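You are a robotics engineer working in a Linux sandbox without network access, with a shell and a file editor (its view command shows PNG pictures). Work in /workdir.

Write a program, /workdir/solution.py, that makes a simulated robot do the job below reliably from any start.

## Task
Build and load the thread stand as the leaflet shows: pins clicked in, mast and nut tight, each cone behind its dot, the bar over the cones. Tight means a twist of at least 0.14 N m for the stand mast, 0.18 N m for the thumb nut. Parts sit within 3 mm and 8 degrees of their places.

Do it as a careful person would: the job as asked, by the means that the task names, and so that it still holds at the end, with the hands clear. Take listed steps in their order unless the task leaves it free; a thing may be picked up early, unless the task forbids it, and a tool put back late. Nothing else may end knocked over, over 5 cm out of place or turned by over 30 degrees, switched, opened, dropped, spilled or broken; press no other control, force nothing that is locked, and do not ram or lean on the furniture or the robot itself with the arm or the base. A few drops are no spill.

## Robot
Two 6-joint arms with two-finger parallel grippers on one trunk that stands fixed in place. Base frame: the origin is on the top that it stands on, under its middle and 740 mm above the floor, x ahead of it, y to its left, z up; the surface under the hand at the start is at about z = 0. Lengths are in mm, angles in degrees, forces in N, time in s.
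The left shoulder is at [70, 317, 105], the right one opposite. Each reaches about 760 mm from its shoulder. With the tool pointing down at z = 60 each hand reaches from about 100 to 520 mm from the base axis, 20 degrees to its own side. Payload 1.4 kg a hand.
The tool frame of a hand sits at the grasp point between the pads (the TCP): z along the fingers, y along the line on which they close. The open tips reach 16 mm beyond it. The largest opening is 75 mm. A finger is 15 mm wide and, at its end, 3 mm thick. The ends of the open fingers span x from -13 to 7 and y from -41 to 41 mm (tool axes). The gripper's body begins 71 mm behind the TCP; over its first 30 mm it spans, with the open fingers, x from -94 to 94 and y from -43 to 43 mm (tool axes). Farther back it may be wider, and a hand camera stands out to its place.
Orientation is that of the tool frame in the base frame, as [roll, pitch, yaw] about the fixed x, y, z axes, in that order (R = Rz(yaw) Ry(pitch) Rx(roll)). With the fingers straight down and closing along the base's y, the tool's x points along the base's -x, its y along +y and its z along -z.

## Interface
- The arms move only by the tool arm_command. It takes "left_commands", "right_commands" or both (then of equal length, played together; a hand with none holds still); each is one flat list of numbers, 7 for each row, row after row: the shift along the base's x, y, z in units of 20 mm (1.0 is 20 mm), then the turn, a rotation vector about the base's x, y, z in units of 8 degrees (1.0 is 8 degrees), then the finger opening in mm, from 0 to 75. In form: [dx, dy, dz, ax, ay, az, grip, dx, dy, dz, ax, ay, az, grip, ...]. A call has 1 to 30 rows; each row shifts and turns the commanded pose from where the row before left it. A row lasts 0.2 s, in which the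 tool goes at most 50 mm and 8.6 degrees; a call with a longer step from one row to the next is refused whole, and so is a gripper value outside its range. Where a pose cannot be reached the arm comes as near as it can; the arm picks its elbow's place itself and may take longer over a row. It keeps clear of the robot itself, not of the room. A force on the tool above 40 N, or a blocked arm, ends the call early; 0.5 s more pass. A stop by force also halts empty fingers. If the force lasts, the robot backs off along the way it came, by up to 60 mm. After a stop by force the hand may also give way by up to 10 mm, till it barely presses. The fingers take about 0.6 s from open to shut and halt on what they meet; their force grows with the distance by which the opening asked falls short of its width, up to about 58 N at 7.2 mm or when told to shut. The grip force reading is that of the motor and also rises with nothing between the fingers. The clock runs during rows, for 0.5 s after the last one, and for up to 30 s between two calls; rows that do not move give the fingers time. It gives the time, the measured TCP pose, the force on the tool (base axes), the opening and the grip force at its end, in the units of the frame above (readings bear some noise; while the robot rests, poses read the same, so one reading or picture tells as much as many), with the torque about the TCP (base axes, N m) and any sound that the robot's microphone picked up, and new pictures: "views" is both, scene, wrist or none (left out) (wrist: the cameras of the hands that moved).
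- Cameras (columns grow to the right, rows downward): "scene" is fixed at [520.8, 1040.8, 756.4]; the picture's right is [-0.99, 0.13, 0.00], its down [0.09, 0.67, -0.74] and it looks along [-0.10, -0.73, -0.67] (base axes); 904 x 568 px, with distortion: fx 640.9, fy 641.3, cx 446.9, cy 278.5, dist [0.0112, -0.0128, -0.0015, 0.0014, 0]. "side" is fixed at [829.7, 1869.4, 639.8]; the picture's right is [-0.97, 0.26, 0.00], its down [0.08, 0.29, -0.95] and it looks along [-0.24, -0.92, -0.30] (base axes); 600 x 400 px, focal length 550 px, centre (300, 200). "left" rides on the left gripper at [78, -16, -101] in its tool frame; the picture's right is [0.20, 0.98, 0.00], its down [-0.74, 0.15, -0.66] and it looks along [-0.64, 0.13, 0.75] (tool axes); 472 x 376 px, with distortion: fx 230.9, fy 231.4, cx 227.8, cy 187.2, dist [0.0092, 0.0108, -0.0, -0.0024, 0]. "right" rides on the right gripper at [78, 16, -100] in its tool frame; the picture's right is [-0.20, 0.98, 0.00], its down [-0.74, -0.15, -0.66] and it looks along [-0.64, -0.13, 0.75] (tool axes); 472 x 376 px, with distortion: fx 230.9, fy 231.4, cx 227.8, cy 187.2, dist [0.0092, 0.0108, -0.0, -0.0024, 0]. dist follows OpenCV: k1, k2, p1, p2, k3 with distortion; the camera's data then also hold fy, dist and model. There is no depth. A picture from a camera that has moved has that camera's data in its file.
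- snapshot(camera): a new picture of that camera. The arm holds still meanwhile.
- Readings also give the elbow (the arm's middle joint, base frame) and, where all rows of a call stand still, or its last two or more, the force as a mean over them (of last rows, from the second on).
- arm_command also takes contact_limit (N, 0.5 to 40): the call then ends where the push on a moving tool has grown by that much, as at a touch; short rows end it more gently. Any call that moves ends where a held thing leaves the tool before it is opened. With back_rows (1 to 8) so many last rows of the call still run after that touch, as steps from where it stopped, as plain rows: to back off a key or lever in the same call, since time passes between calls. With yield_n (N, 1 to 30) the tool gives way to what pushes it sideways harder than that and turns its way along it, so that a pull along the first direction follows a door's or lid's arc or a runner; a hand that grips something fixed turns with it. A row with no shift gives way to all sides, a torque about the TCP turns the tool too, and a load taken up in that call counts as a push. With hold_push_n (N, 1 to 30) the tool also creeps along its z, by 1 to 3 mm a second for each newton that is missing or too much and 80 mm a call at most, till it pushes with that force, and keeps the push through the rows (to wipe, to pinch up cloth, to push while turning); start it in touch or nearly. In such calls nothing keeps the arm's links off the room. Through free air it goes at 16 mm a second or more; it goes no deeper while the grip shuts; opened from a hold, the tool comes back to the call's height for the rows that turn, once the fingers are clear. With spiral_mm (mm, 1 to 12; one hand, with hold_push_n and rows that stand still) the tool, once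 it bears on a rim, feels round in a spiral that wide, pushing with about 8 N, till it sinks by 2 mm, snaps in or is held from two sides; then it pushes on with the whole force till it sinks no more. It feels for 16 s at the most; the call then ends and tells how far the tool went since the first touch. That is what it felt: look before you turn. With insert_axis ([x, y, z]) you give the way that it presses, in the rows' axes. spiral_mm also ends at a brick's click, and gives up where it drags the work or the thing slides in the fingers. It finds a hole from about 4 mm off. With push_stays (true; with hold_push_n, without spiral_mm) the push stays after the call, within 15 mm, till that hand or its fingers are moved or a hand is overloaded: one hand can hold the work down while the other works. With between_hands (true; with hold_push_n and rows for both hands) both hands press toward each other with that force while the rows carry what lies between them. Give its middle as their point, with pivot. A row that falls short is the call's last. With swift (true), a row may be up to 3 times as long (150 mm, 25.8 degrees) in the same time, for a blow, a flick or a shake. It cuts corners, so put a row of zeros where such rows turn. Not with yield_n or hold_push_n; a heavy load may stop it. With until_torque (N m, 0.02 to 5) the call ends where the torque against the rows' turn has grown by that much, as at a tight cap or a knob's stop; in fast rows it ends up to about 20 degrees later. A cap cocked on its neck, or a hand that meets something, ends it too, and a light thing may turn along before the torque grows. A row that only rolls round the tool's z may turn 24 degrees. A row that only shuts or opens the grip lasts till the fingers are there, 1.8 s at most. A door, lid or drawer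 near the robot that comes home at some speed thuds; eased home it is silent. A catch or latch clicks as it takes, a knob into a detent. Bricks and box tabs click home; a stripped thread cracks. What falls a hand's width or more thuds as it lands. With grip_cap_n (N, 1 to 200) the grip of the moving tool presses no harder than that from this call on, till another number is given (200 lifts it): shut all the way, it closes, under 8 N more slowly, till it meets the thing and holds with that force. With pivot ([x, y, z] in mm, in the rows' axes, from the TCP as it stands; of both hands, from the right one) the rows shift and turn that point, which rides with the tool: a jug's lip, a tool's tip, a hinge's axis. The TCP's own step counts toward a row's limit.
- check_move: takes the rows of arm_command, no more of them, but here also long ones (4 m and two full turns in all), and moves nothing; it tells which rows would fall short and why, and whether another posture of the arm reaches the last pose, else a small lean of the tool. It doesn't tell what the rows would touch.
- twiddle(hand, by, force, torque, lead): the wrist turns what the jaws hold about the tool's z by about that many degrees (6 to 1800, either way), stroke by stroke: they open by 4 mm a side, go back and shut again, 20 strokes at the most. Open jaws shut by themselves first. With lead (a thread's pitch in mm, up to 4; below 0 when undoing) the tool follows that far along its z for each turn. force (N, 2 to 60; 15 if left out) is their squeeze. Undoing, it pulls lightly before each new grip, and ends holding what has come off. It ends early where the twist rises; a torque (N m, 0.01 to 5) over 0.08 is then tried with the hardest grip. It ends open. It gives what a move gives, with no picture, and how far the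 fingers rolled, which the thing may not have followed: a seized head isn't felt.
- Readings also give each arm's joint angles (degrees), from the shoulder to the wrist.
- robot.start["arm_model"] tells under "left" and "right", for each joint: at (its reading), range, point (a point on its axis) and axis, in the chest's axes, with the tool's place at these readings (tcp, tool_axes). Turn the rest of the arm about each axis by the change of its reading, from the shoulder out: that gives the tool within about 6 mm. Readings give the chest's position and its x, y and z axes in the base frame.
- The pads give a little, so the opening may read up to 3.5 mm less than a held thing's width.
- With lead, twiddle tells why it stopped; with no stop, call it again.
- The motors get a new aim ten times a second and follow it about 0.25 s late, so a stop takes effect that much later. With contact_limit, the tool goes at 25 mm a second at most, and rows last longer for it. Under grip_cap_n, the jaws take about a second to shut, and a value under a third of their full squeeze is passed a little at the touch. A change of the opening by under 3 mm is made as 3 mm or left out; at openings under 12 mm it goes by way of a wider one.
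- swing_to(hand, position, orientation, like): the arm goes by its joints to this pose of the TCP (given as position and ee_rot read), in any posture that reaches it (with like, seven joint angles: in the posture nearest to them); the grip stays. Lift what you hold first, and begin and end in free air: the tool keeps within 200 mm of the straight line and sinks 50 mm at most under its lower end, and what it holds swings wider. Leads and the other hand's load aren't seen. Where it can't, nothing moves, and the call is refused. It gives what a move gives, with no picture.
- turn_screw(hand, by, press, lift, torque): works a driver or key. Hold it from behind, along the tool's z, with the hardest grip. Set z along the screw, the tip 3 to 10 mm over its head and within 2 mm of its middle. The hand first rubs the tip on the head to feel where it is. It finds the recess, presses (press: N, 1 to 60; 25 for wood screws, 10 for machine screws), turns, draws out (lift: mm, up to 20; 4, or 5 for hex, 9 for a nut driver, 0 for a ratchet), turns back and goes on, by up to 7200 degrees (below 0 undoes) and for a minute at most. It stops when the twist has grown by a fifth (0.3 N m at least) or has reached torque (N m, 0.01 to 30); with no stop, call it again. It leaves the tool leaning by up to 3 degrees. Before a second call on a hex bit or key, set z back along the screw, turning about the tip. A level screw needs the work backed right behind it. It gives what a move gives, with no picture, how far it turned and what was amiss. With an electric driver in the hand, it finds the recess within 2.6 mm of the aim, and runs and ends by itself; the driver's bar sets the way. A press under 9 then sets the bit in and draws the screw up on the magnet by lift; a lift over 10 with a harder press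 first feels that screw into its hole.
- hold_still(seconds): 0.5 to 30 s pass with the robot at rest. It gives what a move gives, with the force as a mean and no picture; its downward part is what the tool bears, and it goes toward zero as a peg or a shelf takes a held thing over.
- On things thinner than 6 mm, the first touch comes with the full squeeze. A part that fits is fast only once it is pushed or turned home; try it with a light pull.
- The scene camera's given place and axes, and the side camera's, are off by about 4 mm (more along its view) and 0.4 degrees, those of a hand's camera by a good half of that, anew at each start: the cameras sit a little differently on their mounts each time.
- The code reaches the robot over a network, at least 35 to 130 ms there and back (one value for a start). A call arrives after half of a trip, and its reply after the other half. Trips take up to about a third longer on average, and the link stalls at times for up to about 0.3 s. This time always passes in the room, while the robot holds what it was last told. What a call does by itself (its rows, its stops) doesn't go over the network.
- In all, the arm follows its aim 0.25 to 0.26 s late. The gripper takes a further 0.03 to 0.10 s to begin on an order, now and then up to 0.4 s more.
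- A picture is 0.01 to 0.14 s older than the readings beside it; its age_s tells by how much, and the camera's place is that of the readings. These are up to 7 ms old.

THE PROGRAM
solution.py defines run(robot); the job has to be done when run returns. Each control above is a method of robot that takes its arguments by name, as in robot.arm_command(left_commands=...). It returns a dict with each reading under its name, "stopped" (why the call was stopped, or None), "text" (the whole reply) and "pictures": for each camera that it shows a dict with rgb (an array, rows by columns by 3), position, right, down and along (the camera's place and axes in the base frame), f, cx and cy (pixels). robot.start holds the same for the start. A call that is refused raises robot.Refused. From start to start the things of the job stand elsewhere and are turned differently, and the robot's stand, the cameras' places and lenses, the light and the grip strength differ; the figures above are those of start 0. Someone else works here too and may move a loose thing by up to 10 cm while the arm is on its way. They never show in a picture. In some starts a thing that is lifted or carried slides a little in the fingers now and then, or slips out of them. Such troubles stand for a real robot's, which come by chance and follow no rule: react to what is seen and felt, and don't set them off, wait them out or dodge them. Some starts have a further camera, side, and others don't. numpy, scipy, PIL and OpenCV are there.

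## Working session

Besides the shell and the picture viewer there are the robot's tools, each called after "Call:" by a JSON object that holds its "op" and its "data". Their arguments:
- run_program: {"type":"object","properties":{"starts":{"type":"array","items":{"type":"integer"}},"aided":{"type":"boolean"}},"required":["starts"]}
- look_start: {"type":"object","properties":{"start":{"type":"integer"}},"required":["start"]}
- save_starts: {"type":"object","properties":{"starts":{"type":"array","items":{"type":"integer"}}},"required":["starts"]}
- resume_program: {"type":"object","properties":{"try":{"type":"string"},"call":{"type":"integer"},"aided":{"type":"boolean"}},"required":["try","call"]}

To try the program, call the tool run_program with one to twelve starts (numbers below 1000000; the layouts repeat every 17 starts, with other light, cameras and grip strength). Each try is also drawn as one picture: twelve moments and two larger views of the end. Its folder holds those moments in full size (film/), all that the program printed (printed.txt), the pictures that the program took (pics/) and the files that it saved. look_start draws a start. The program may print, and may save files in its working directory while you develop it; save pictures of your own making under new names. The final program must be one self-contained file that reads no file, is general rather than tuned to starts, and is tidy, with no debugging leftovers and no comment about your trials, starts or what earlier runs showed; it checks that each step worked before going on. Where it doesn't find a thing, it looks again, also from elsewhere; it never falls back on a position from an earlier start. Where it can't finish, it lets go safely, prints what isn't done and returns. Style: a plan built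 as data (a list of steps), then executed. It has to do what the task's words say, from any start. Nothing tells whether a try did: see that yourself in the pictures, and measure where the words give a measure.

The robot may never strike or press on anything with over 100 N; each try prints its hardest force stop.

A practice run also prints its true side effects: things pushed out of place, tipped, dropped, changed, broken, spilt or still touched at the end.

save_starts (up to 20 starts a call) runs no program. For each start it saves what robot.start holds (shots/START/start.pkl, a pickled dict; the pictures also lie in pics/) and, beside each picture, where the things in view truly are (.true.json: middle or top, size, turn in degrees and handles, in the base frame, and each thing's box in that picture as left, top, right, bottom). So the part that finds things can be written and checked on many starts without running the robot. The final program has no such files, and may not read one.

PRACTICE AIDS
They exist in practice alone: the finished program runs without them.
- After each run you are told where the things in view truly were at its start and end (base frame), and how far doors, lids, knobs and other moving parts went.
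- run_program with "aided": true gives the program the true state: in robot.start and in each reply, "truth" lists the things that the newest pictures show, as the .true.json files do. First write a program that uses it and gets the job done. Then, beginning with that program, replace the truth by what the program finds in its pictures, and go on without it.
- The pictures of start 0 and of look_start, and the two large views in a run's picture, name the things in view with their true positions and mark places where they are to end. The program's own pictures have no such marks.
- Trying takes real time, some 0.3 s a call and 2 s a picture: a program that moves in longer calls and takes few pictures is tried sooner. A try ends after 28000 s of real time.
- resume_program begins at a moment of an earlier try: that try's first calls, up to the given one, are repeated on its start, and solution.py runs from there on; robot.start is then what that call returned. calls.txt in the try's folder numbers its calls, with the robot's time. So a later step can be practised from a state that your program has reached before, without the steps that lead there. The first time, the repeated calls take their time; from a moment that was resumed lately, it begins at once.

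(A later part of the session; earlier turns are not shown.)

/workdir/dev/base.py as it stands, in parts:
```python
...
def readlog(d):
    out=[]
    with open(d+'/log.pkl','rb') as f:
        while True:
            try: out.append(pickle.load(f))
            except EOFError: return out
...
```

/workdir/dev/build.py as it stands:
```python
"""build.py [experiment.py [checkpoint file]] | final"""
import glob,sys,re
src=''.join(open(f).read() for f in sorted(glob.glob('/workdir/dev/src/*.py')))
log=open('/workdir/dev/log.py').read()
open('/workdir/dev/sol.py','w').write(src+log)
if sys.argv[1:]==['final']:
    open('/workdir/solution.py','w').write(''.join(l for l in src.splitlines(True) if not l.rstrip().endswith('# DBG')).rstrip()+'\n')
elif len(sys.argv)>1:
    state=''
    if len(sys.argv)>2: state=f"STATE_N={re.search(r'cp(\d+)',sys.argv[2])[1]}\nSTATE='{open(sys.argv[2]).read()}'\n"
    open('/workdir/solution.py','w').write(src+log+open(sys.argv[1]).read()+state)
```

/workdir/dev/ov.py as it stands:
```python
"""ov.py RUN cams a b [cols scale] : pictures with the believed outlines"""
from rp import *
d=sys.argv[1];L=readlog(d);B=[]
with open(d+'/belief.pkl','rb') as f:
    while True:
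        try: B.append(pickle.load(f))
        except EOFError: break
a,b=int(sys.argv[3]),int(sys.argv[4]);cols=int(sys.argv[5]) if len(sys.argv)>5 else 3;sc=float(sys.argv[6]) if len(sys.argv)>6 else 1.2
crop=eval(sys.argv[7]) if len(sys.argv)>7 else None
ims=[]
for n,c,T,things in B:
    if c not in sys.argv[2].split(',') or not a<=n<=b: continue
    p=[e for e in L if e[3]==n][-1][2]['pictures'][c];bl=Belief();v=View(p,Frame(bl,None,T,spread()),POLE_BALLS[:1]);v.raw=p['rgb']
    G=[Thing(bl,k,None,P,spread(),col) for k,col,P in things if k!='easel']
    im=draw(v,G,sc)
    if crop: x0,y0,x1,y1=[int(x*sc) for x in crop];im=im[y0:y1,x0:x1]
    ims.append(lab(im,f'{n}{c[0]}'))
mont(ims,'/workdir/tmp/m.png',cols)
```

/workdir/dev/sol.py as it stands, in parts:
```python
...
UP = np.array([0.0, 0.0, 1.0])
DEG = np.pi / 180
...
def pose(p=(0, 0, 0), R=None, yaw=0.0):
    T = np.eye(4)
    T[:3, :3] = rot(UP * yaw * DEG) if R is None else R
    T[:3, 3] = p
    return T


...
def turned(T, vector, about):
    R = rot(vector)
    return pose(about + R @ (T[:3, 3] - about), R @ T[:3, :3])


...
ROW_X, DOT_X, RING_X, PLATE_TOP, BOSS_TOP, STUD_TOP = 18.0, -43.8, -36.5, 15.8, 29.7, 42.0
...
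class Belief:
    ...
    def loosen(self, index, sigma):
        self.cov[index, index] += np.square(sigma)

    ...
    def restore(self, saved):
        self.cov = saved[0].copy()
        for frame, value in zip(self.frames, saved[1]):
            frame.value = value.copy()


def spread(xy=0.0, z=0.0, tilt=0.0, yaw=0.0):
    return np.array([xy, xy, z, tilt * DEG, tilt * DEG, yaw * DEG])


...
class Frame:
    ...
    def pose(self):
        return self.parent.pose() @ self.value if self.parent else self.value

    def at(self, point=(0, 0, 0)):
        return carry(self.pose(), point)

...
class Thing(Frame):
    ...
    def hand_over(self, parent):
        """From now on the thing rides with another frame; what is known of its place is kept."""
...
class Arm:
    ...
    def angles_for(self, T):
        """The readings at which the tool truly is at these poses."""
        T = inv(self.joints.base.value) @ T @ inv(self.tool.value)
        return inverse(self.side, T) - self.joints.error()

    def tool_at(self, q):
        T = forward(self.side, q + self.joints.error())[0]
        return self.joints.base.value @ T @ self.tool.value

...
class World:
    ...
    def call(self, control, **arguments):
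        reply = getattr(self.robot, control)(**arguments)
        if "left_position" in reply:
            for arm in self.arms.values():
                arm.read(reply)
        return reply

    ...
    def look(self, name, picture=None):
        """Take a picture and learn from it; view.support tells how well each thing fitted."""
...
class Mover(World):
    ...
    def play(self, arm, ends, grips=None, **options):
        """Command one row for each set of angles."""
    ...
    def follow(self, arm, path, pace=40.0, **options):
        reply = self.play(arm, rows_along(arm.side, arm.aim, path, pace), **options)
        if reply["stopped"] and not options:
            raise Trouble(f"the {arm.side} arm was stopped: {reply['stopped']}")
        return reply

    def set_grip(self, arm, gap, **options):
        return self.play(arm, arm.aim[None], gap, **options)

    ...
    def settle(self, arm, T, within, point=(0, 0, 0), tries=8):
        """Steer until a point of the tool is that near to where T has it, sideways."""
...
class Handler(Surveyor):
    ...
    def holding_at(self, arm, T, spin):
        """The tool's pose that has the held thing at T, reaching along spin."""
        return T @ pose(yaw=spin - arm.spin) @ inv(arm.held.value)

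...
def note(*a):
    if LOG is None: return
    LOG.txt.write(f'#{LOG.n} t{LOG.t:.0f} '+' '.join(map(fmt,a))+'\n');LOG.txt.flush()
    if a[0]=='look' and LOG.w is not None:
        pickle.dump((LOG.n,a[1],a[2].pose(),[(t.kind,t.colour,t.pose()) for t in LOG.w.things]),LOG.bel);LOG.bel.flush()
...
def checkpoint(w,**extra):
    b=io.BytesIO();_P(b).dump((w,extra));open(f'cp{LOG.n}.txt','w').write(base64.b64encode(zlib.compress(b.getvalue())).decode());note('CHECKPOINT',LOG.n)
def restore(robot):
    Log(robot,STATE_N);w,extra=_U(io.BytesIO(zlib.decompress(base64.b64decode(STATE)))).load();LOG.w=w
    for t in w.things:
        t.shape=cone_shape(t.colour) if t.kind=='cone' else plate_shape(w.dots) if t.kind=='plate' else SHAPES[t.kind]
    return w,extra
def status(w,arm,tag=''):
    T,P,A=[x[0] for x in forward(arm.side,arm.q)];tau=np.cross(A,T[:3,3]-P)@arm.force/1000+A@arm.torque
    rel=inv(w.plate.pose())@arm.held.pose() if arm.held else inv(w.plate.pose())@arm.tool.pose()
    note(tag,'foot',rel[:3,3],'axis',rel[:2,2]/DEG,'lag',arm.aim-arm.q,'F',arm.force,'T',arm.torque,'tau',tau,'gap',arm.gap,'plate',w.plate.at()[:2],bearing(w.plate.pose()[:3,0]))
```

```bash
cd /workdir && cat dev/src/40_vision.py dev/src/45_find.py
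```

```text
# ---------------------------------------------------------------- seeing

WOOD = np.array([128.0, 95.0, 65.0])
HUES = [("wood", 0.28, -0.35), ("wood", 0.19, -0.2), ("grey", 0, 0), ("grey", 0.07, -0.17),
        ("mint", -0.22, -0.06), ("yellow", 0.15, -1.2), ("green", -0.8, -0.7), ("red", 1.3, 0),
        ("blue", -0.5, 0.6), ("blue", -0.25, 0.4), ("pink", 0.65, 0.22)]
TONES = ["wood", "grey", "white", "dark", "mint", "pink", *THREAD_COLOURS]


def camera_pose(picture):
    u, _, vt = np.linalg.svd(np.array([picture[k] for k in ("right", "down", "along")], float).T)
    return pose(picture["position"], u @ vt)


class View:
    """A picture, with the frame of its camera and what blocks its sight."""

    def __init__(self, picture, camera, balls):
        self.camera, self.balls = camera, balls
        self.focal = np.array([picture["f"], picture.get("fy", picture["f"])])
        self.centre = np.array([picture["cx"], picture["cy"]])
        self.lens = np.array(picture.get("dist", np.zeros(5)), float)
        self.image = cv2.GaussianBlur(picture["rgb"].astype(np.float32), (0, 0), 0.7)
        self.size = np.array(self.image.shape[1::-1])
        self.covered = np.zeros(self.image.shape[:2], np.uint8)
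        self.labels, self.maps, self.support = None, {}, {}

    def pose(self):
        return self.camera.pose()

    def pixels(self, local):
        depth = np.maximum(local[..., 2], 1.0)
        x, y = local[..., 0] / depth, local[..., 1] / depth
        r2 = np.minimum(x * x + y * y, 4)
        k1, k2, p1, p2, k3 = self.lens
        grow = 1 + r2 * (k1 + r2 * (k2 + r2 * k3)) + 2 * (p1 * y + p2 * x)
        return np.stack([x * grow + p2 * r2, y * grow + p1 * r2], -1) * self.focal + self.centre

    def project(self, points):
        return self.pixels(carry(inv(self.pose()), points))

    def silhouette(self, pieces):
        """The mask of the convex hulls of sets of points, with a rim."""
        mask, to_local = np.zeros(self.image.shape[:2], np.uint8), inv(self.pose())
        for piece in pieces:
            local = carry(to_local, piece)
            if (local[:, 2] > 1).any():
                corners = self.pixels(local).clip(-3000, 3000).round().astype(np.int32)
                cv2.fillConvexPoly(mask, cv2.convexHull(corners), 1)
        return cv2.dilate(mask, np.ones((7, 7), np.uint8))

    def lookup(self, array, uv):
        u, v = np.moveaxis(np.clip(uv + 0.5, 0, self.size - 1).astype(int), -1, 0)
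        return array[v, u]

    def inside(self, uv):
        return ((uv > 3) & (uv < self.size - 4)).all(-1)

    def behind_robot(self, points):
        eye = self.pose()[:3, 3]
        centres, rays = self.balls[:, :3] - eye, unit(points - eye)
        along = rays @ centres.T
        miss = (centres ** 2).sum(1) - along ** 2
        return ((miss < self.balls[:, 3] ** 2) & (along > 0)
                & (along < norm(points - eye)[:, None])).any(1)

    def hidden(self, things=()):
        """The mask of all that the robot and the given things hide."""
        mask = self.covered | self.silhouette(carry(thing.pose(), piece) for thing in things
                                              for piece in thing.shape.hulls)
        local = carry(inv(self.pose()), self.balls[:, :3])
        for uv, depth, radius in zip(self.pixels(local), local[:, 2], self.balls[:, 3]):
            if depth > 2 * radius:
                cv2.circle(mask, uv.clip(-4000, 4000).astype(int).tolist(),
                           int(self.focal[0] * (radius + 3) / depth), 1, -1)
        return mask

    def balance(self, gain):
        """Bring the table's wood to its usual colour; returns the gain, for views without wood."""
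        x, y = np.meshgrid(np.arange(100, 620, 8.0), np.arange(-500, 500, 8.0))
        uv = self.project(np.c_[x.ravel(), y.ravel(), 0 * x.ravel()])
        r, g, b = colours = self.lookup(self.image, uv[self.inside(uv)]).T
        wood = (r > 1.14 * g) & (r < 1.8 * g) & (g > 1.14 * b) & (g < 2.2 * b)
        if wood.sum() > 150:
            gain = WOOD / np.median(colours[:, wood], 1)
        self.image *= gain.astype(np.float32)
        return gain

    def tones(self):
        """Each pixel's index in TONES."""
        if self.labels is None:
            r, g, b = np.moveaxis(np.log(self.image + 8), -1, 0)
            nearest = np.argmin([(r - g - x) ** 2 + (b - g - y) ** 2 for _, x, y in HUES], 0)
            self.labels = np.array([TONES.index(hue[0]) for hue in HUES], np.int8)[nearest]
            level, grey = self.image.max(2), self.labels == TONES.index("grey")
            self.labels[grey & (level > 125)] = TONES.index("white")
            self.labels[grey & (level < 85) | (level < 35)] = TONES.index("dark")
        return self.labels

    def wood_edges(self):
        """How much of an edge there is at each pixel, away from the coloured and white things."""
        if "edges" not in self.maps:
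            level = np.log(self.image.mean(2) + 8)
            slope = np.hypot(cv2.Sobel(level, -1, 1, 0), cv2.Sobel(level, -1, 0, 1))
            gaudy = ~np.isin(self.tones(), [TONES.index(t) for t in ("wood", "grey", "dark")])
            gaudy = cv2.morphologyEx(gaudy.astype(np.uint8), cv2.MORPH_OPEN, np.ones((4, 4)))
            slope[cv2.dilate(gaudy, np.ones((7, 7))) > 0] = 0.1
            self.maps["edges"] = cv2.GaussianBlur(slope.clip(0, 0.5), (0, 0), 1)
        return self.maps["edges"]


def strength(difference, contrast):
    """How well colour steps from outside to inside an edge agree with its tone."""
    signed = (difference * contrast).sum(-1)
    return np.where(contrast.any(-1), signed, norm(difference) * 0.8)


class Edges:
    """The outline points of a group of things that a view shows."""

    def __init__(self, view, group, others):
        self.view, self.group = view, group
        eye = view.pose()[:3, 3]
        rows, owner = [], []
        for k, thing in enumerate(group):
            T = thing.pose()
            local_eye = carry(inv(T), eye)
            found = thing.outline(local_eye, 4 * max(norm(local_eye), 110) / view.focal[0])
            if thing.shape:
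                near = found[:, :3] + 1.2 * unit(found[:, 6:9])
                far = near + 60 * unit(near - local_eye)
                found = found[(found[:, 12] == 0) | ~thing.shape.blocks(near, far)
                              | ~found[:, 9:12].any(1)]
            points = carry(T, found[:, :3])
            uv = view.project(points)
            keep = view.inside(uv) & ((points - eye) @ view.pose()[:3, 2] > 20)
            if thing.shape:
                keep &= (view.lookup(view.covered, uv) == 0) & ~view.behind_robot(points)
            rows.append(np.c_[found, points, found[:, 3:6] @ T[:3, :3].T,
                              found[:, 6:9] @ T[:3, :3].T][keep])
            owner += [k] * keep.sum()
        rows, owner = np.vstack(rows), np.array(owner, int)
        for thing in others:
            if len(rows):
                to_local = inv(thing.pose())
                free = ~thing.shape.blocks(carry(to_local, rows[:, 13:16]), carry(to_local, eye))
                rows, owner = rows[free], owner[free]
        self.local, self.contrast, self.owner = rows[:, :3], rows[:, 9:12], owner
        points = rows[:, 13:16]
        uv = view.project(points)
        self.normal = unit(view.project(points + 0.1 * rows[:, 16:19]) - uv)[:, ::-1] * [1, -1]
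        outward = view.project(points + 0.1 * rows[:, 19:22]) - uv
        self.normal *= np.where((outward * self.normal).sum(1) < 0, -1, 1)[:, None]

    def __len__(self):
        return len(self.owner)

    def points(self):
        poses = np.array([thing.pose() for thing in self.group])[self.owner]
        return np.einsum("nij,nj->ni", poses[:, :3, :3], self.local) + poses[:, :3, 3]

    def slopes(self):
        """How each point's pixel moves with each error of the belief."""
        view, points = self.view, self.points()
        T = view.pose()
        local = carry(inv(T), points)
        by_point = (T[:3, :2].T - (local[:, :2] / local[:, 2:])[:, :, None] * T[:3, 2]) \
            * (view.focal / local[:, 2:])[:, :, None]
        by_twist = np.concatenate([by_point, np.cross(points[:, None], by_point)], 2)
        own = view.camera.twists()
        out = np.zeros((len(self), 2, own.shape[1]))
        for k, thing in enumerate(self.group):
            out[self.owner == k] = by_twist[self.owner == k] @ (thing.twists() - own)
        return out

    def agreement(self, uv, width, pick=slice(None)):
        """The share of the points that lie on a fitting colour step, for trial sets of pixels."""
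        step = width * self.normal[pick]
        difference = (self.view.lookup(self.view.image, uv - step)
                      - self.view.lookup(self.view.image, uv + step))
        return np.clip(strength(difference, self.contrast[pick]) / 45, -0.3, 1).mean(-1)

    def search(self, reach):
        """The picture's edge next to each point: its pixel, its offset and a weight."""
        uv = self.view.project(self.points())
        s = np.arange(-reach - 1, reach + 1.01, 0.5)
        line = (uv[:, None] + s[:, None] * self.normal[:, None]).astype(np.float32)
        colours = cv2.remap(self.view.image, line, None, cv2.INTER_CUBIC,
                            borderMode=cv2.BORDER_REPLICATE)
        g = strength(colours[:, :-2] - colours[:, 2:], self.contrast[:, None])
        peak = (g[:, 1:-1] >= g[:, 2:]) & (g[:, 1:-1] > g[:, :-2]) & (g[:, 1:-1] > 2.5)
        merit = peak * np.sqrt(g[:, 1:-1].clip(0)) * np.exp(-(s[2:-2] / reach) ** 2)
        best, row = merit.argmax(1), np.arange(len(uv))
        a, b, c = (g[row, best + k] for k in range(3))
        offset = s[best + 2] + np.clip(0.25 * (a - c) / np.minimum(a - 2 * b + c, -1e-6), -0.3, 0.3)
        weight = np.clip(b / 12, 0, 1) * (merit.max(1) > 0)
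        return uv + offset[:, None] * self.normal, offset, weight

    def support(self):
        """For each thing of the group: its number of points, and the share that lie on edges."""
        if not len(self):
            return [(0, 0.0)] * len(self.group)
        _, offset, weight = self.search(2)
        good = (np.abs(offset) < 1.1) & (weight > 0.3)
        return [(int((self.owner == k).sum()), good[self.owner == k].sum()
                 / max((self.owner == k).sum(), 1)) for k in range(len(self.group))]


def rough_fit(edges, cov, limit):
    """Try the errors that move the outline most on a grid; returns the best, and the grid's step."""
    pick = slice(None, None, max(1, len(edges) // 200))
    slopes = edges.slopes()[pick]
    values, vectors = np.linalg.eigh(cov)
    root = vectors * np.sqrt(values.clip(0))
    across = np.einsum("nk,nkj->nj", edges.normal[pick], slopes) @ root
    values, vectors = np.linalg.eigh(across.T @ across / len(across))
    sizes, modes = np.sqrt(values[:-5:-1].clip(1e-9)), root @ vectors[:, :-5:-1]
    reach, step = np.minimum(3 * sizes, limit), 1.2
    while np.prod(2 * (reach / step).astype(int) + 1) > 4000:
        step *= 1.15
    grid = np.array(list(itertools.product(*(np.arange(-n, n + 1) for n in
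                                             (reach / step).astype(int))))) * step / sizes
    uv = edges.view.project(edges.points()[pick]) + np.einsum("nkj,hj->hnk", slopes @ modes, grid)
    merit = edges.agreement(uv, 0.6 + 0.8 * step, pick) - 0.008 * (grid ** 2).sum(1)
    return modes @ grid[merit.argmax()], step


def fit(belief, view, group, others, needed=0.5, leeway=1000.0):
    """Update the belief from the group's outline in a view, if enough of it lies on edges.
    The outline is sought within leeway mm. Returns each thing's number of visible outline points and
    the share of them on edges."""
    edges = Edges(view, group, others)
    if len(edges) < 15:
        return [(0, 0.0)] * len(group)
    saved, cov = belief.save(), belief.cov
    total, step = np.zeros(len(cov)), np.inf
    limit = leeway * view.focal[0] / np.median(norm(edges.points() - view.pose()[:3, 3]))
    for _ in range(3):
        if step > 2 and len(edges) >= 15:
            change, step = rough_fit(edges, cov, min(limit, 2.5 * step))
            belief.nudge(change)
            total += change
            edges = Edges(view, group, others)
    for k, reach in enumerate((5, 4, 3, 2.5, 2, 1.5)):
        if len(edges) < 15:
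            belief.restore(saved)
            return [(0, 0.0)] * len(group)
        target, _, weight = edges.search(reach)
        H = np.einsum("nk,nkj->nj", edges.normal, edges.slopes())
        miss = ((target - view.project(edges.points())) * edges.normal).sum(1)
        change = np.zeros(len(cov))
        for _ in range(3):
            weighted = H.T * weight / (1 + ((miss - H @ change) / (0.3 * reach)) ** 2)
            gain = cov @ np.linalg.inv(np.eye(len(cov)) + weighted @ H @ cov)
            change = gain @ (weighted @ (miss + H @ total)) - total
        belief.nudge(change)
        total += change
        if k in (1, 3):
            edges = Edges(view, group, others)
    support = edges.support()
    if sum(n * share for n, share in support) < needed * len(edges):
        belief.restore(saved)
    else:
        belief.cov = (gain + gain.T) / 2
    return support


# ---------------------------------------------------------------- finding things anew

CELL = 4.0
MAP_X, MAP_Y = np.meshgrid(np.arange(-80, 880, CELL), np.arange(-760, 760, CELL), indexing="ij")
# A thing's tone, level cuts through it, and a rim round it that shows the bare table; cuts and rim
# are given as (z, half width, half length or 0 if round).
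CUTS = {"plate": ("mint", [(12, 56, 168)], (0, 70, 183)),
        "bar": ("white", [(8, 8, 146)], (0, 20, 160)),
        "cone": (None, [(15, 22, 0), (50, 20, 0), (85, 17, 0)], (0, 36, 0)),
        "holder": ("white", [(2, 25, 0), (20, 13, 0), (37, 11, 0)], (0, 36, 0)),
        "cushion": ("pink", [(25, 11, 0)], (0, 28, 0)),
        "nut": ("dark", [(6, 10, 0), (15, 10, 0)], (0, 24, 0)),
        "mast": ("dark", [(138, 8, 0), (150, 8, 0)], (144, 30, 0))}


def stencil(half_width, half_length, yaw, rim=False):
    """Weights that average a map over a disc or a turned rectangle, or one side of its rim."""
    reach = int(np.hypot(half_width, half_length) / CELL) + 3
    x, y = CELL * np.mgrid[-reach:reach + 1, -reach:reach + 1]
    c, s, _ = towards(yaw)
    across, along = c * x + s * y, c * y - s * x
    depth = (np.maximum(np.abs(across) - half_width, np.abs(along) - half_length)
             if half_length else np.hypot(x, y) - half_width)
    weights = (np.abs(depth - CELL) <= CELL) & (across > 0) if rim else depth <= 0
    return weights.astype(np.float32) / weights.sum()


class Search:
    """What some views show where the things that are known leave them free."""

    def __init__(self, views, known):
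        self.views = [(view, np.where(view.hidden(known), -1, view.tones())) for view in views]

    def evidence(self, z, values, otherwise):
        """The mean worth of the tones that the views show at each cell of a level plane."""
        table = np.array([values.get(tone, otherwise) for tone in TONES] + [0], np.float32)
        total, count = 0, 0.3
        for view, tones in self.views:
            if z not in view.maps:
                local = carry(inv(view.pose()), np.stack([MAP_X, MAP_Y, 0 * MAP_X + z], -1))
                uv = view.pixels(local)
                index = view.lookup(np.arange(tones.size).reshape(tones.shape), uv)
                view.maps[z] = np.where(view.inside(uv) & (local[..., 2] > 30), index, -1)
            shown = np.append(tones, -1)[view.maps[z]]
            total, count = total + table[shown], count + (shown >= 0)
        return (total / count).astype(np.float32)

    def places(self, kind, colour=None, count=8):
        """The poses on the table at which the views' tones best suit a thing."""
        tone, cuts, rim = CUTS[kind]
        tone = tone or colour
        worth = {tone: 1, "wood": -1, "grey": 0.7 if tone == "white" else 0.2}
        layers = [self.evidence(z, worth, -0.2) for z, *_ in cuts]
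        ground = self.evidence(rim[0], {tone: -1, "wood": 1}, -0.2)
        best, best_yaw = np.full(MAP_X.shape, -9.0), np.zeros(MAP_X.shape)
        for yaw in range(0, 180, 3) if rim[2] else [0]:
            inner = np.mean([cv2.filter2D(layer, -1, stencil(*cut[1:], yaw))
                             for layer, cut in zip(layers, cuts)], 0)
            sides = [cv2.filter2D(ground, -1, stencil(*rim[1:], yaw + turn, True))
                     for turn in range(0, 360, 180 if rim[2] else 90)]
            outer = np.min(sides, 0) + np.mean(sides, 0)
            merit = np.where((inner > 0.1) & (MAP_X > -20), inner + 0.4 * outer, -9)
            best_yaw[merit > best] = yaw
            best = np.maximum(best, merit)
        found = []
        while len(found) < count and best.max() > 0.15:
            k = np.unravel_index(best.argmax(), best.shape)
            found.append(pose((MAP_X[k], MAP_Y[k], 0), yaw=best_yaw[k]))
            best[np.hypot(MAP_X - MAP_X[k], MAP_Y - MAP_Y[k]) < 30] = -9
        return found

    def racks(self):
        """For each likely collar of the mast, the turns of the rack that suit the edges best."""
        marks = [(x, y, z) for x in (-24.3, 24.3) for y in range(-110, 111, 20) for z in (0, 9.5)]
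        marks += [(x, y, z) for x in (-5, 5) for y in RACK_PINS for z in (18, 26, 50, 65, 80, 90)]
        found = []
        for T in self.places("mast", count=4):
            poses = [T @ pose(yaw=yaw) @ pose((0, -RACK_MAST, 0)) for yaw in range(0, 360, 2)]
            points, merit = np.array([carry(P, marks) for P in poses]), 0
            for view, tones in self.views:
                uv = view.project(points)
                seen = view.inside(uv) & (view.lookup(tones, uv) >= 0)
                merit += (view.lookup(view.wood_edges(), uv) * seen).sum(1) / (seen.sum(1) + 20)
            peaks = np.flatnonzero((merit > np.roll(merit, 1)) & (merit >= np.roll(merit, -1)))
            found += [(merit[k], poses[k]) for k in peaks]
        return [T for _, T in sorted(found, key=lambda pair: -pair[0])[:6]]

    def dots(self, T):
        """The thread colour at each dot of a plate at T, and how many samples showed it."""
        votes = np.zeros((len(STATIONS), len(TONES) + 1))
        for (view, tones), x, y in itertools.product(self.views, (-4, 0, 4), (-4, 0, 4)):
            uv = view.project(carry(T, [(DOT_X + x, at + y, PLATE_TOP) for at in STATIONS]))
            votes[range(len(STATIONS)), view.lookup(tones, uv)] += view.inside(uv)
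        votes[:, TONES.index("red")] += votes[:, TONES.index("pink")]
        order = max(itertools.permutations(THREAD_COLOURS),
                    key=lambda o: sum(v[TONES.index(c)] for v, c in zip(votes, o)))
        return order, np.array([v[TONES.index(c)] for v, c in zip(votes, order)])
```

View /workdir/start0/pics/000_scene.png

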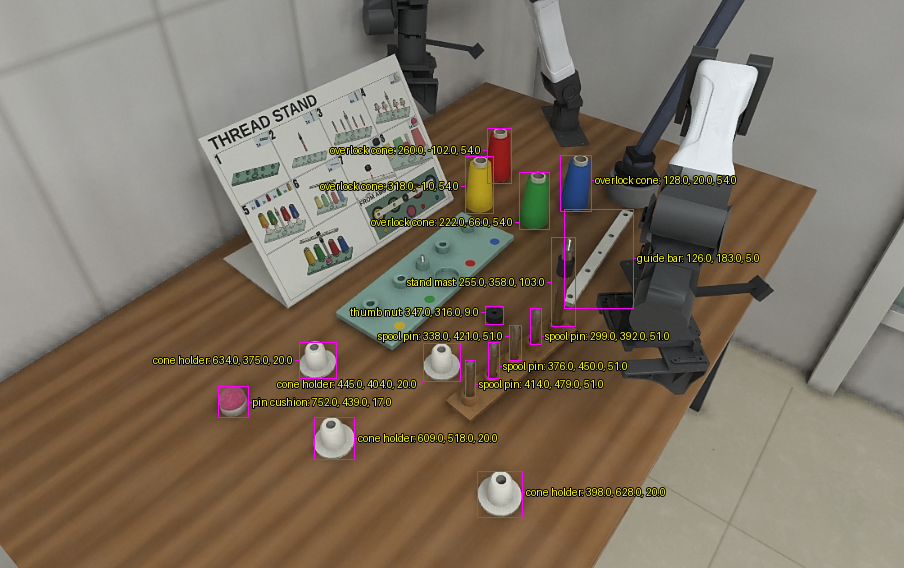

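```bash
cd /workdir && ls runs/ runs/006_start1 runs/006_start1/pics | head -60; grep -v settle runs/006_start1/notes.txt | cut -c1-260 | tail -30; python3 - <<'E'
import sys;sys.path.insert(0,'dev')
from rp import *
L=readlog('runs/007_start1')
print(L[-1][2]['text']);print({k:v for k,v in L[-1][2].items() if k not in('text','pictures')})
E
```

```text
runs/:
003_start1
004_start1
005_start0
005_start1
005_start11
005_start12
005_start14
005_start15
005_start2
005_start4
005_start5
005_start6
005_start8
005_start9
006_start1
007_start1

runs/006_start1:
belief.pkl
calls.txt
cp20.txt
cp39.txt
cp7.txt
film
film.png
log.pkl
notes.txt
pics
printed.txt
solution.py

runs/006_start1/pics:
000_left.json
000_left.png
000_right.json
000_right.png
000_scene.json
000_scene.png
000_side.json
000_side.png
004_scene.json
004_scene.png
007_left.json
007_left.png
010_right.json
010_right.png
014_right.json
014_right.png
016_right.json
016_right.png
021_right.json
021_right.png
025_right.json
025_right.png
028_right.json
028_right.png
033_right.json
033_right.png
044_right.json
#3 t6 look scene 
#5 t13 look left pla334/0.9 lea117/1.0
#7 t20 look right pla303/0.9 lea77/0.9 rac198/0.9 mas83/0.9 pin31/0.8 pin31/0.8 pin29/0.9 pin29/1.0 hol40/0.9 hol29/1.0 hol34/0.9 nut30/0.9 cus24/0.9
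#7 t20 CHECKPOINT 7
#7 t20 plan 7.16 right 25.00 50 20 [0.00 0.00 91.01]
#10 t26 look right pla264/0.9 lea52/1.0 rac141/0.8 mas74/0.9 pin36/0.8 pin35/0.9 pin33/0.8 pin31/0.9 hol42/0.9 hol36/1.0
#12 t29 look right pla278/0.9 lea45/1.0 rac205/0.8 mas108/0.8 pin41/0.9 pin37/0.9 pin35/1.0 pin34/0.9 hol34/0.8 hol18/0.8
#16 t32 look right pla291/0.9 lea41/1.0 rac234/0.9 mas106/0.9 pin41/0.9 pin39/0.9 pin37/1.0 pin34/0.9 hol30/0.8 cus18/0.8
#18 t34 closed mast 23.80 P[58.43 0.55 123.40][65.85 -141.88 -14.56]
#18 t34 taken foot [-138.64 62.56 10.05] axis [0.00 -0.10] lag [0.15 -0.46 -0.36 0.19 0.18 0.28] F [1.00 0.40 0.80] T [0.00 -0.03 -0.04] tau [-0.21 -0.24 -0.48 -0.29 0.12 0.01] gap 23.80 plate [424.55 -100.69] 0.11
#19 t36 lifted foot [-141.06 59.68 37.67] axis [0.57 0.50] lag [0.21 0.33 -1.16 0.39 0.26 0.31] F [-2.10 -2.20 -3.10] T [0.05 -0.04 -0.03] tau [0.02 0.73 1.47 0.83 -0.02 0.03] gap 23.80 plate [424.55 -100.69] 0.11
#20 t36 look right pla286/0.9 lea63/0.9 rac198/0.8 mas96/0.9 pin39/0.8 pin37/0.9 pin35/0.9 pin32/1.0 hol16/0.8
#20 t36 inhand P[58.35 0.75 122.91][65.81 -141.55 -14.38]
#20 t36 CHECKPOINT 20
#22 t38 look right pla166/1.0 lea114/0.9 mas96/1.0 hol45/0.8 hol41/0.9
#22 t38 above foot [14.63 1.29 55.74] axis [0.25 -0.11] lag [-0.03 0.59 -1.19 0.33 0.22 0.12] F [-3.70 -3.30 -4.30] T [-0.01 -0.07 -0.05] tau [-0.57 1.29 1.95 1.34 0.24 -0.04] gap 23.80 plate [423.75 -101.17] -0.08
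#22 t38 inhand P[58.31 0.72 122.86][65.85 -141.59 -14.36]
#27 t42 look right pla178/1.0 lea117/0.9 mas96/0.9 hol34/0.7 hol41/0.9
#27 t42 at foot [17.50 -0.81 47.56] axis [0.09 0.05] lag [-0.01 -0.85 -1.19 0.38 0.15 -0.01] F [-2.80 -2.70 -4.60] T [0.02 -0.03 0.07] tau [-0.40 1.56 1.95 1.12 0.12 -0.12] gap 23.80 plate [423.73 -100.89] -0.08
#27 t42 inhand P[58.33 0.71 122.87][65.86 -141.58 -14.36]
#36 t49 look right pla185/1.0 lea117/0.9 mas96/0.9 hol34/0.7 hol41/0.8
#36 t49 at foot [17.74 -0.84 45.72] axis [0.01 0.11] lag [-0.01 -1.08 -0.73 -0.50 -0.00 -0.01] F [-0.20 -2.00 -3.30] T [0.01 -0.03 0.05] tau [-0.67 1.24 1.14 0.43 0.24 -0.12] gap 23.80 plate [423.75 -100.67] -0.08
#36 t49 inhand P[58.33 0.70 122.88][65.86 -141.58 -14.36]
#37 t49 look scene pla348/0.9 lea132/1.0 rac234/0.9 mas46/0.9 pin37/0.9 pin37/0.9 pin38/0.8 pin38/0.8 hol45/1.0 hol44/1.0 hol19/1.0 hol45/1.0 con60/1.0 con63/1.0 con14/1.0 bar129/0.9 nut30/1.0 cus39/1.0
#37 t49 scene foot [17.77 -0.84 45.74] axis [-0.03 0.11] lag [-0.01 -1.08 -0.73 -0.50 -0.00 -0.01] F [-0.20 -2.00 -3.30] T [0.01 -0.03 0.05] tau [-0.67 1.24 1.14 0.43 0.24 -0.12] gap 23.80 plate [423.73 -100.63] -0.08
#39 t54 look left pla356/0.9 lea83/1.0 mas57/0.8 pin16/0.9 hol29/0.8 hol36/0.9 con49/1.0 con51/1.0 con24/0.8 con37/0.9
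#39 t54 other foot [17.51 -0.96 45.76] axis [-0.00 0.07] lag [0.03 -1.08 -0.71 -0.51 0.12 0.03] F [-1.60 -1.00 -2.70] T [0.00 -0.01 0.03] tau [-0.03 0.95 1.11 0.60 0.00 -0.04] gap 23.80 plate [423.62 -100.64] -0.02
#39 t54 inhand P[58.29 0.70 122.85][65.88 -141.64 -14.34]
#39 t54 CHECKPOINT 39
t: 140.7
left_position: [259.5, -14.2, 231.7]
left_ee_rot: [-177.0, 35.9, 144.0]
left_force: [1.9, -0.1, 1.3]
left_torque: [0.01, 0.03, -0.06]
left_finger_gap: 74.9
left_gripper_force: 0.1
left_joint angles: [60.3, 2.6, 0.0, 81.6, 61.2, 101.2, 19.9]
left_elbow: [76.1, 272.0, 369.3]
right_position: [441.6, -100.3, 206.8]
right_ee_rot: [-178.6, 23.8, -156.8]
right_force: [2.2, 1.4, 0.4]
right_torque: [-0.01, 0.06, 0.03]
right_finger_gap: 23.8
right_gripper_force: 56.3
right_joint angles: [28.5, 28.7, 0.0, 49.7, 78.0, 93.5, 4.8]
right_elbow: [189.2, -230.0, 336.9]
right joints allow a turn about the tool's z of: [110.0, -120.0]
chest position: [0.0, -0.0, 105.0]
chest axes: [[1.0, 0.0, 0.0], [0.0, 1.0, 0.0], [0.0, 0.0, 1.0]]
{'stopped': None, 't': 140.7, 'left_position': [259.5, -14.2, 231.7], 'left_ee_rot': [-177.0, 35.9, 144.0], 'left_force': [1.9, -0.1, 1.3], 'left_torque': [0.01, 0.03, -0.06], 'left_finger_gap': 74.9, 'left_gripper_force': 0.1, 'left_joint angles': [60.3, 2.6, 0.0, 81.6, 61.2, 101.2, 19.9], 'left_elbow': [76.1, 272.0, 369.3], 'right_position': [441.6, -100.3, 206.8], 'right_ee_rot': [-178.6, 23.8, -156.8], 'right_force': [2.2, 1.4, 0.4], 'right_torque': [-0.01, 0.06, 0.03], 'right_finger_gap': 23.8, 'right_gripper_force': 56.3, 'right_joint angles': [28.5, 28.7, 0.0, 49.7, 78.0, 93.5, 4.8], 'right_elbow': [189.2, -230.0, 336.9], "right joints allow a turn about the tool's z of": [110.0, -120.0], 'chest position': [0.0, -0.0, 105.0], 'chest axes': [[1.0, 0.0, 0.0],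 [0.0, 1.0, 0.0], [0.0, 0.0, 1.0]]}
```

```bash
cd /workdir && cat > tmp/e4.py <<'E'
def run(robot):
    w,x=restore(robot);arm=w.arms['right'];t=arm.held;b=x['b']
    T=lambda z:w.plate.pose()@pose((ROW_X,0,z))
    w.settle(arm,w.holding_at(arm,T(STUD_TOP+3),b.spin),.8,t.value[:3,3]);status(w,arm,'at')
    r=w.play(arm,np.tile(arm.aim,(3,1)),hold_push_n=6,spiral_mm=3,insert_axis=[0,0,-1]);status(w,arm,'pushed')
    w.call('hold_still',seconds=1);status(w,arm,'still')
    for c in ('right','left'):
        w.look(c);status(w,arm,c)
    checkpoint(w,b=b)
    w.play(arm,arm.aim[None]);status(w,arm,'zero row')
    P=arm.tool_at(arm.aim[None])[0];c=t.at()
    for a in (-8,-16,-24,-32):
        w.follow(arm,arm.angles_for(turned(P,UP*a*DEG,c)),12);status(w,arm,f'turn {a}')
        w.look('left');status(w,arm,'  left')
    w.look('right');status(w,arm,'  right')
    checkpoint(w,b=b)
    w.set_grip(arm,40);status(w,arm,'open')
    t.hand_over(w.plate);arm.held=None;w.belief.loosen(t.index,spread(1,3,2))
    w.look('left');w.look('right');w.look('scene');note('mast',t.value)
E
python3 dev/build.py tmp/e4.py runs/006_start1/cp39.txt
```

```text
(no output)
```

Call:
{"op": "resume_program", "data": {"try": "006_start1", "call": 39}}

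```text
start 1: the program ran to its end; ended at 89 s after 22 calls; force stops 0; side effects: none; picture: runs/008_start1/film.png
truly, at the start (base frame, mm): cone holder middle [459.0, 161.0, 20.0], turned -58.0 degrees; overlock cone middle [429.0, -355.0, 54.0], turned -110.0 degrees; cone holder middle [169.0, -30.0, 20.0], turned 58.0 degrees; overlock cone middle [328.0, -342.0, 54.0], turned -10.0 degrees; cone holder middle [642.0, 208.0, 20.0], turned 44.0 degrees; overlock cone middle [526.0, -469.0, 54.0], turned -69.0 degrees; cone holder middle [149.0, 177.0, 20.0], turned -143.0 degrees; overlock cone middle [329.0, -438.0, 54.0], turned -106.0 degrees; guide bar middle [187.0, -247.0, 5.0], turned -92.0 degrees; pin cushion middle [201.0, 67.0, 17.0], turned 5.0 degrees; spool pin middle [308.0, 161.0, 51.0], turned -98.0 degrees; spool pin middle [301.0, 113.0, 51.0], turned -98.0 degrees; spool pin middle [295.0, 66.0, 51.0], turned -98.0 degrees; spool pin middle [289.0, 18.0, 51.0], turned -98.0 degrees; stand mast middle [281.0, -37.0, 103.0], turned -98.0 degrees; thumb nut middle [282.0, -126.0, 9.0], turned -72.0 degrees
truly, at the end (base frame, mm): cone holder middle [459.0, 161.0, 20.0], turned -58.0 degrees; overlock cone middle [429.0, -355.0, 54.0], turned -110.0 degrees; cone holder middle [169.0, -30.0, 20.0], turned 58.0 degrees; overlock cone middle [328.0, -342.0, 54.0], turned -10.0 degrees; cone holder middle [642.0, 208.0, 20.0], turned 44.0 degrees; overlock cone middle [526.0, -469.0, 54.0], turned -69.0 degrees; cone holder middle [149.0, 177.0, 20.0], turned -143.0 degrees; overlock cone middle [329.0, -438.0, 54.0], turned -106.0 degrees; guide bar middle [187.0, -247.0, 5.0], turned -92.0 degrees; pin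 cushion middle [201.0, 67.0, 17.0], turned 5.0 degrees; spool pin middle [308.0, 161.0, 51.0], turned -98.0 degrees; spool pin middle [301.0, 113.0, 51.0], turned -98.0 degrees; spool pin middle [295.0, 65.0, 51.0], turned -98.0 degrees; spool pin middle [289.0, 18.0, 51.0], turned -98.0 degrees; stand mast middle [438.0, -100.0, 126.0], turned -151.0 degrees; thumb nut middle [282.0, -126.0, 9.0], turned -72.0 degrees
```

```bash
cd /workdir && cut -c1-420 runs/008_start1/notes.txt; cat runs/008_start1/printed.txt; python3 dev/ov.py runs/008_start1 left,right 40 70 3 1.2
```

```text
#39 t0   settle [0.49 0.96 -0.76] 0.12 [0.03 0.12 0.01 -0.17 -0.09 -0.04]
#40 t55   settle [-1.19 -0.94 -0.54] 0.36 [0.04 0.10 -0.09 0.29 0.17 0.18]
#41 t56   settle [-1.41 -1.18 -0.60] 0.42 [0.01 0.21 -0.26 0.46 0.11 0.07]
#42 t56   settle [-0.55 -0.74 1.56] 0.23 [0.04 -0.08 -0.26 0.36 0.20 0.18]
#43 t57   settle [-0.35 -0.10 -2.07] 0.18 [-0.05 -0.25 0.86 -0.60 -0.16 -0.17]
#43 t57 at foot [18.35 0.10 47.07] axis [-0.05 0.05] lag [0.20 -1.33 -0.61 -0.24 0.23 0.20] F [-0.90 0.10 -3.30] T [0.02 -0.05 0.05] tau [0.27 1.25 1.05 0.32 -0.12 -0.02] gap 23.80 plate [423.62 -100.64] -0.02
#44 t76   REPLY arm_command None ['the right tool went since the first touch: [0.0, 0.1, 0.0]']
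#44 t76 pushed foot [29.50 6.09 34.11] axis [-5.12 -2.17] lag [-0.11 5.82 -15.45 12.92 -0.39 -0.01] F [-3.40 -2.10 8.50] T [0.20 0.00 -0.03] tau [-0.15 -3.84 -2.14 0.14 -0.02 0.08] gap 23.80 plate [423.62 -100.64] -0.02
#45 t78 still foot [29.28 6.01 33.98] axis [-5.03 -2.13] lag [-0.10 5.72 -15.32 12.78 -0.37 -0.01] F [-4.30 -2.70 6.90] T [0.16 -0.01 -0.02] tau [-0.19 -3.24 -1.40 0.53 0.01 0.05] gap 23.80 plate [423.62 -100.64] -0.02
#46 t78 look right pla157/0.9 lea116/0.9 mas95/0.4 hol25/0.8 hol41/0.9
#46 t78 right foot [30.01 5.05 34.98] axis [-5.17 -2.16] lag [-0.10 5.72 -15.32 12.78 -0.37 -0.01] F [-4.30 -2.70 6.90] T [0.16 -0.01 -0.02] tau [-0.19 -3.24 -1.40 0.53 0.01 0.05] gap 23.80 plate [423.64 -100.49] 0.00
#47 t78 look left pla362/0.9 lea85/0.9 mas51/0.4 pin16/0.9 hol29/0.8 hol36/0.9 con49/1.0 con51/1.0 con24/0.8 con37/0.9
#47 t78 left foot [29.88 4.95 35.08] axis [-5.18 -2.16] lag [-0.10 5.72 -15.32 12.78 -0.37 -0.01] F [-4.30 -2.70 6.90] T [0.16 -0.01 -0.02] tau [-0.19 -3.24 -1.40 0.53 0.01 0.05] gap 23.80 plate [423.70 -100.47] 0.00
#47 t78 CHECKPOINT 47
#48 t80 zero row foot [29.86 4.88 35.05] axis [-5.18 -2.16] lag [-0.09 5.73 -15.33 12.79 -0.37 0.00] F [-3.90 -2.60 7.10] T [0.14 0.00 -0.02] tau [-0.23 -3.27 -1.52 0.44 0.04 0.04] gap 23.80 plate [423.70 -100.47] 0.00
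#49 t81 turn -8 foot [30.19 4.18 34.67] axis [-5.46 -1.65] lag [0.06 6.17 -16.06 13.30 -0.33 0.84] F [-3.10 -1.50 7.70] T [-0.14 0.06 0.05] tau [0.10 -3.25 -1.75 0.31 0.14 -0.14] gap 23.80 plate [423.70 -100.47] 0.00
#50 t81 look left pla359/0.9 lea73/0.9 mas61/0.4 pin16/0.9 hol29/0.8 hol36/0.9 con49/1.0 con51/1.0 con24/0.9 con37/0.9
#50 t81   left foot [28.20 0.65 33.27] axis [-5.12 -1.17] lag [0.06 6.17 -16.06 13.30 -0.33 0.84] F [-3.10 -1.50 7.70] T [-0.14 0.06 0.05] tau [0.10 -3.25 -1.75 0.31 0.14 -0.14] gap 23.80 plate [424.06 -100.23] 0.06
#51 t83 turn -16 foot [29.61 1.57 33.94] axis [-5.41 -0.81] lag [0.15 6.32 -16.62 13.07 -0.83 1.28] F [-4.90 -2.80 5.80] T [-0.14 -0.01 0.08] tau [-0.01 -2.67 -0.75 0.95 0.23 -0.24] gap 23.80 plate [424.06 -100.23] 0.06
#52 t83 look left pla360/0.9 lea65/0.9 mas71/0.5 pin16/0.9 hol29/0.8 hol36/0.9 con49/1.0 con51/1.0 con24/0.9 con37/0.9
#52 t83   left foot [28.09 -2.17 33.44] axis [-5.16 -0.32] lag [0.15 6.32 -16.62 13.07 -0.83 1.28] F [-4.90 -2.80 5.80] T [-0.14 -0.01 0.08] tau [-0.01 -2.67 -0.75 0.95 0.23 -0.24] gap 23.80 plate [424.49 -100.05] 0.13
#53 t84 turn -24 foot [29.64 -0.68 33.70] axis [-5.53 -0.05] lag [0.20 6.91 -17.70 13.53 -1.33 1.55] F [-5.60 -4.20 4.70] T [-0.15 0.10 0.10] tau [-0.38 -2.19 -0.03 1.47 0.34 -0.36] gap 23.80 plate [424.49 -100.05] 0.13
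#54 t84 look left pla362/0.9 lea69/1.0 mas83/0.6 pin16/0.9 hol29/0.8 hol36/0.9 con49/1.0 con51/1.0 con24/0.8 con37/0.9
#54 t84   left foot [29.00 -2.87 33.69] axis [-5.42 0.28] lag [0.20 6.91 -17.70 13.53 -1.33 1.55] F [-5.60 -4.20 4.70] T [-0.15 0.10 0.10] tau [-0.38 -2.19 -0.03 1.47 0.34 -0.36] gap 23.80 plate [424.74 -100.02] 0.17
#55 t86 turn -32 foot [29.21 -2.67 33.79] axis [-5.33 0.80] lag [0.18 7.26 -18.41 13.64 -1.79 1.33] F [-5.80 -5.20 5.40] T [-0.03 -0.16 0.06] tau [-0.76 -2.80 -0.38 1.37 0.56 -0.32] gap 23.80 plate [424.74 -100.02] 0.17
#56 t86 look left pla361/0.9 lea82/1.0 mas67/0.7 pin16/0.8 hol29/0.8 hol36/0.9 con49/1.0 con51/1.0 con24/0.8 con37/0.9
#56 t86   left foot [28.43 -4.05 33.20] axis [-5.17 1.03] lag [0.18 7.26 -18.41 13.64 -1.79 1.33] F [-5.80 -5.20 5.40] T [-0.03 -0.16 0.06] tau [-0.76 -2.80 -0.38 1.37 0.56 -0.32] gap 23.80 plate [424.92 -100.02] 0.20
#57 t86 look right pla181/0.8 lea168/1.0 mas95/0.3 con21/1.0 con40/0.8
#57 t86   right foot [31.29 -2.99 33.73] axis [-5.70 0.80] lag [0.18 7.26 -18.41 13.64 -1.79 1.33] F [-5.80 -5.20 5.40] T [-0.03 -0.16 0.06] tau [-0.76 -2.80 -0.38 1.37 0.56 -0.32] gap 23.80 plate [424.49 -99.36] 0.09
#57 t86 CHECKPOINT 57
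#58 t88 open foot [25.99 3.06 13.30] axis [-3.06 0.70] lag [0.13 4.54 -18.37 13.74 -0.67 0.14] F [2.00 0.30 1.60] T [-0.05 0.02 0.03] tau [-0.27 -0.54 -0.79 -0.47 0.18 -0.02] gap 40.00 plate [424.49 -99.36] 0.09
#59 t88 look left pla344/0.9 lea92/1.0 mas35/0.9 pin16/0.8 hol29/0.9 hol36/0.9 con49/1.0 con51/1.0 con24/0.8 con37/0.9
#60 t88 look right pla218/0.9 lea156/0.9 mas101/0.3 con19/1.0 con42/0.9
#61 t88 look scene pla96/0.9 lea114/0.9 rac53/0.8 hol45/1.0 hol44/1.0 hol15/1.0 hol45/1.0 con40/1.0 con63/1.0 con23/0.7 bar128/1.0 nut30/1.0 cus39/1.0
#61 t88 mast P[24.21 -0.43 11.42][2.16 -3.71 -62.74]
```

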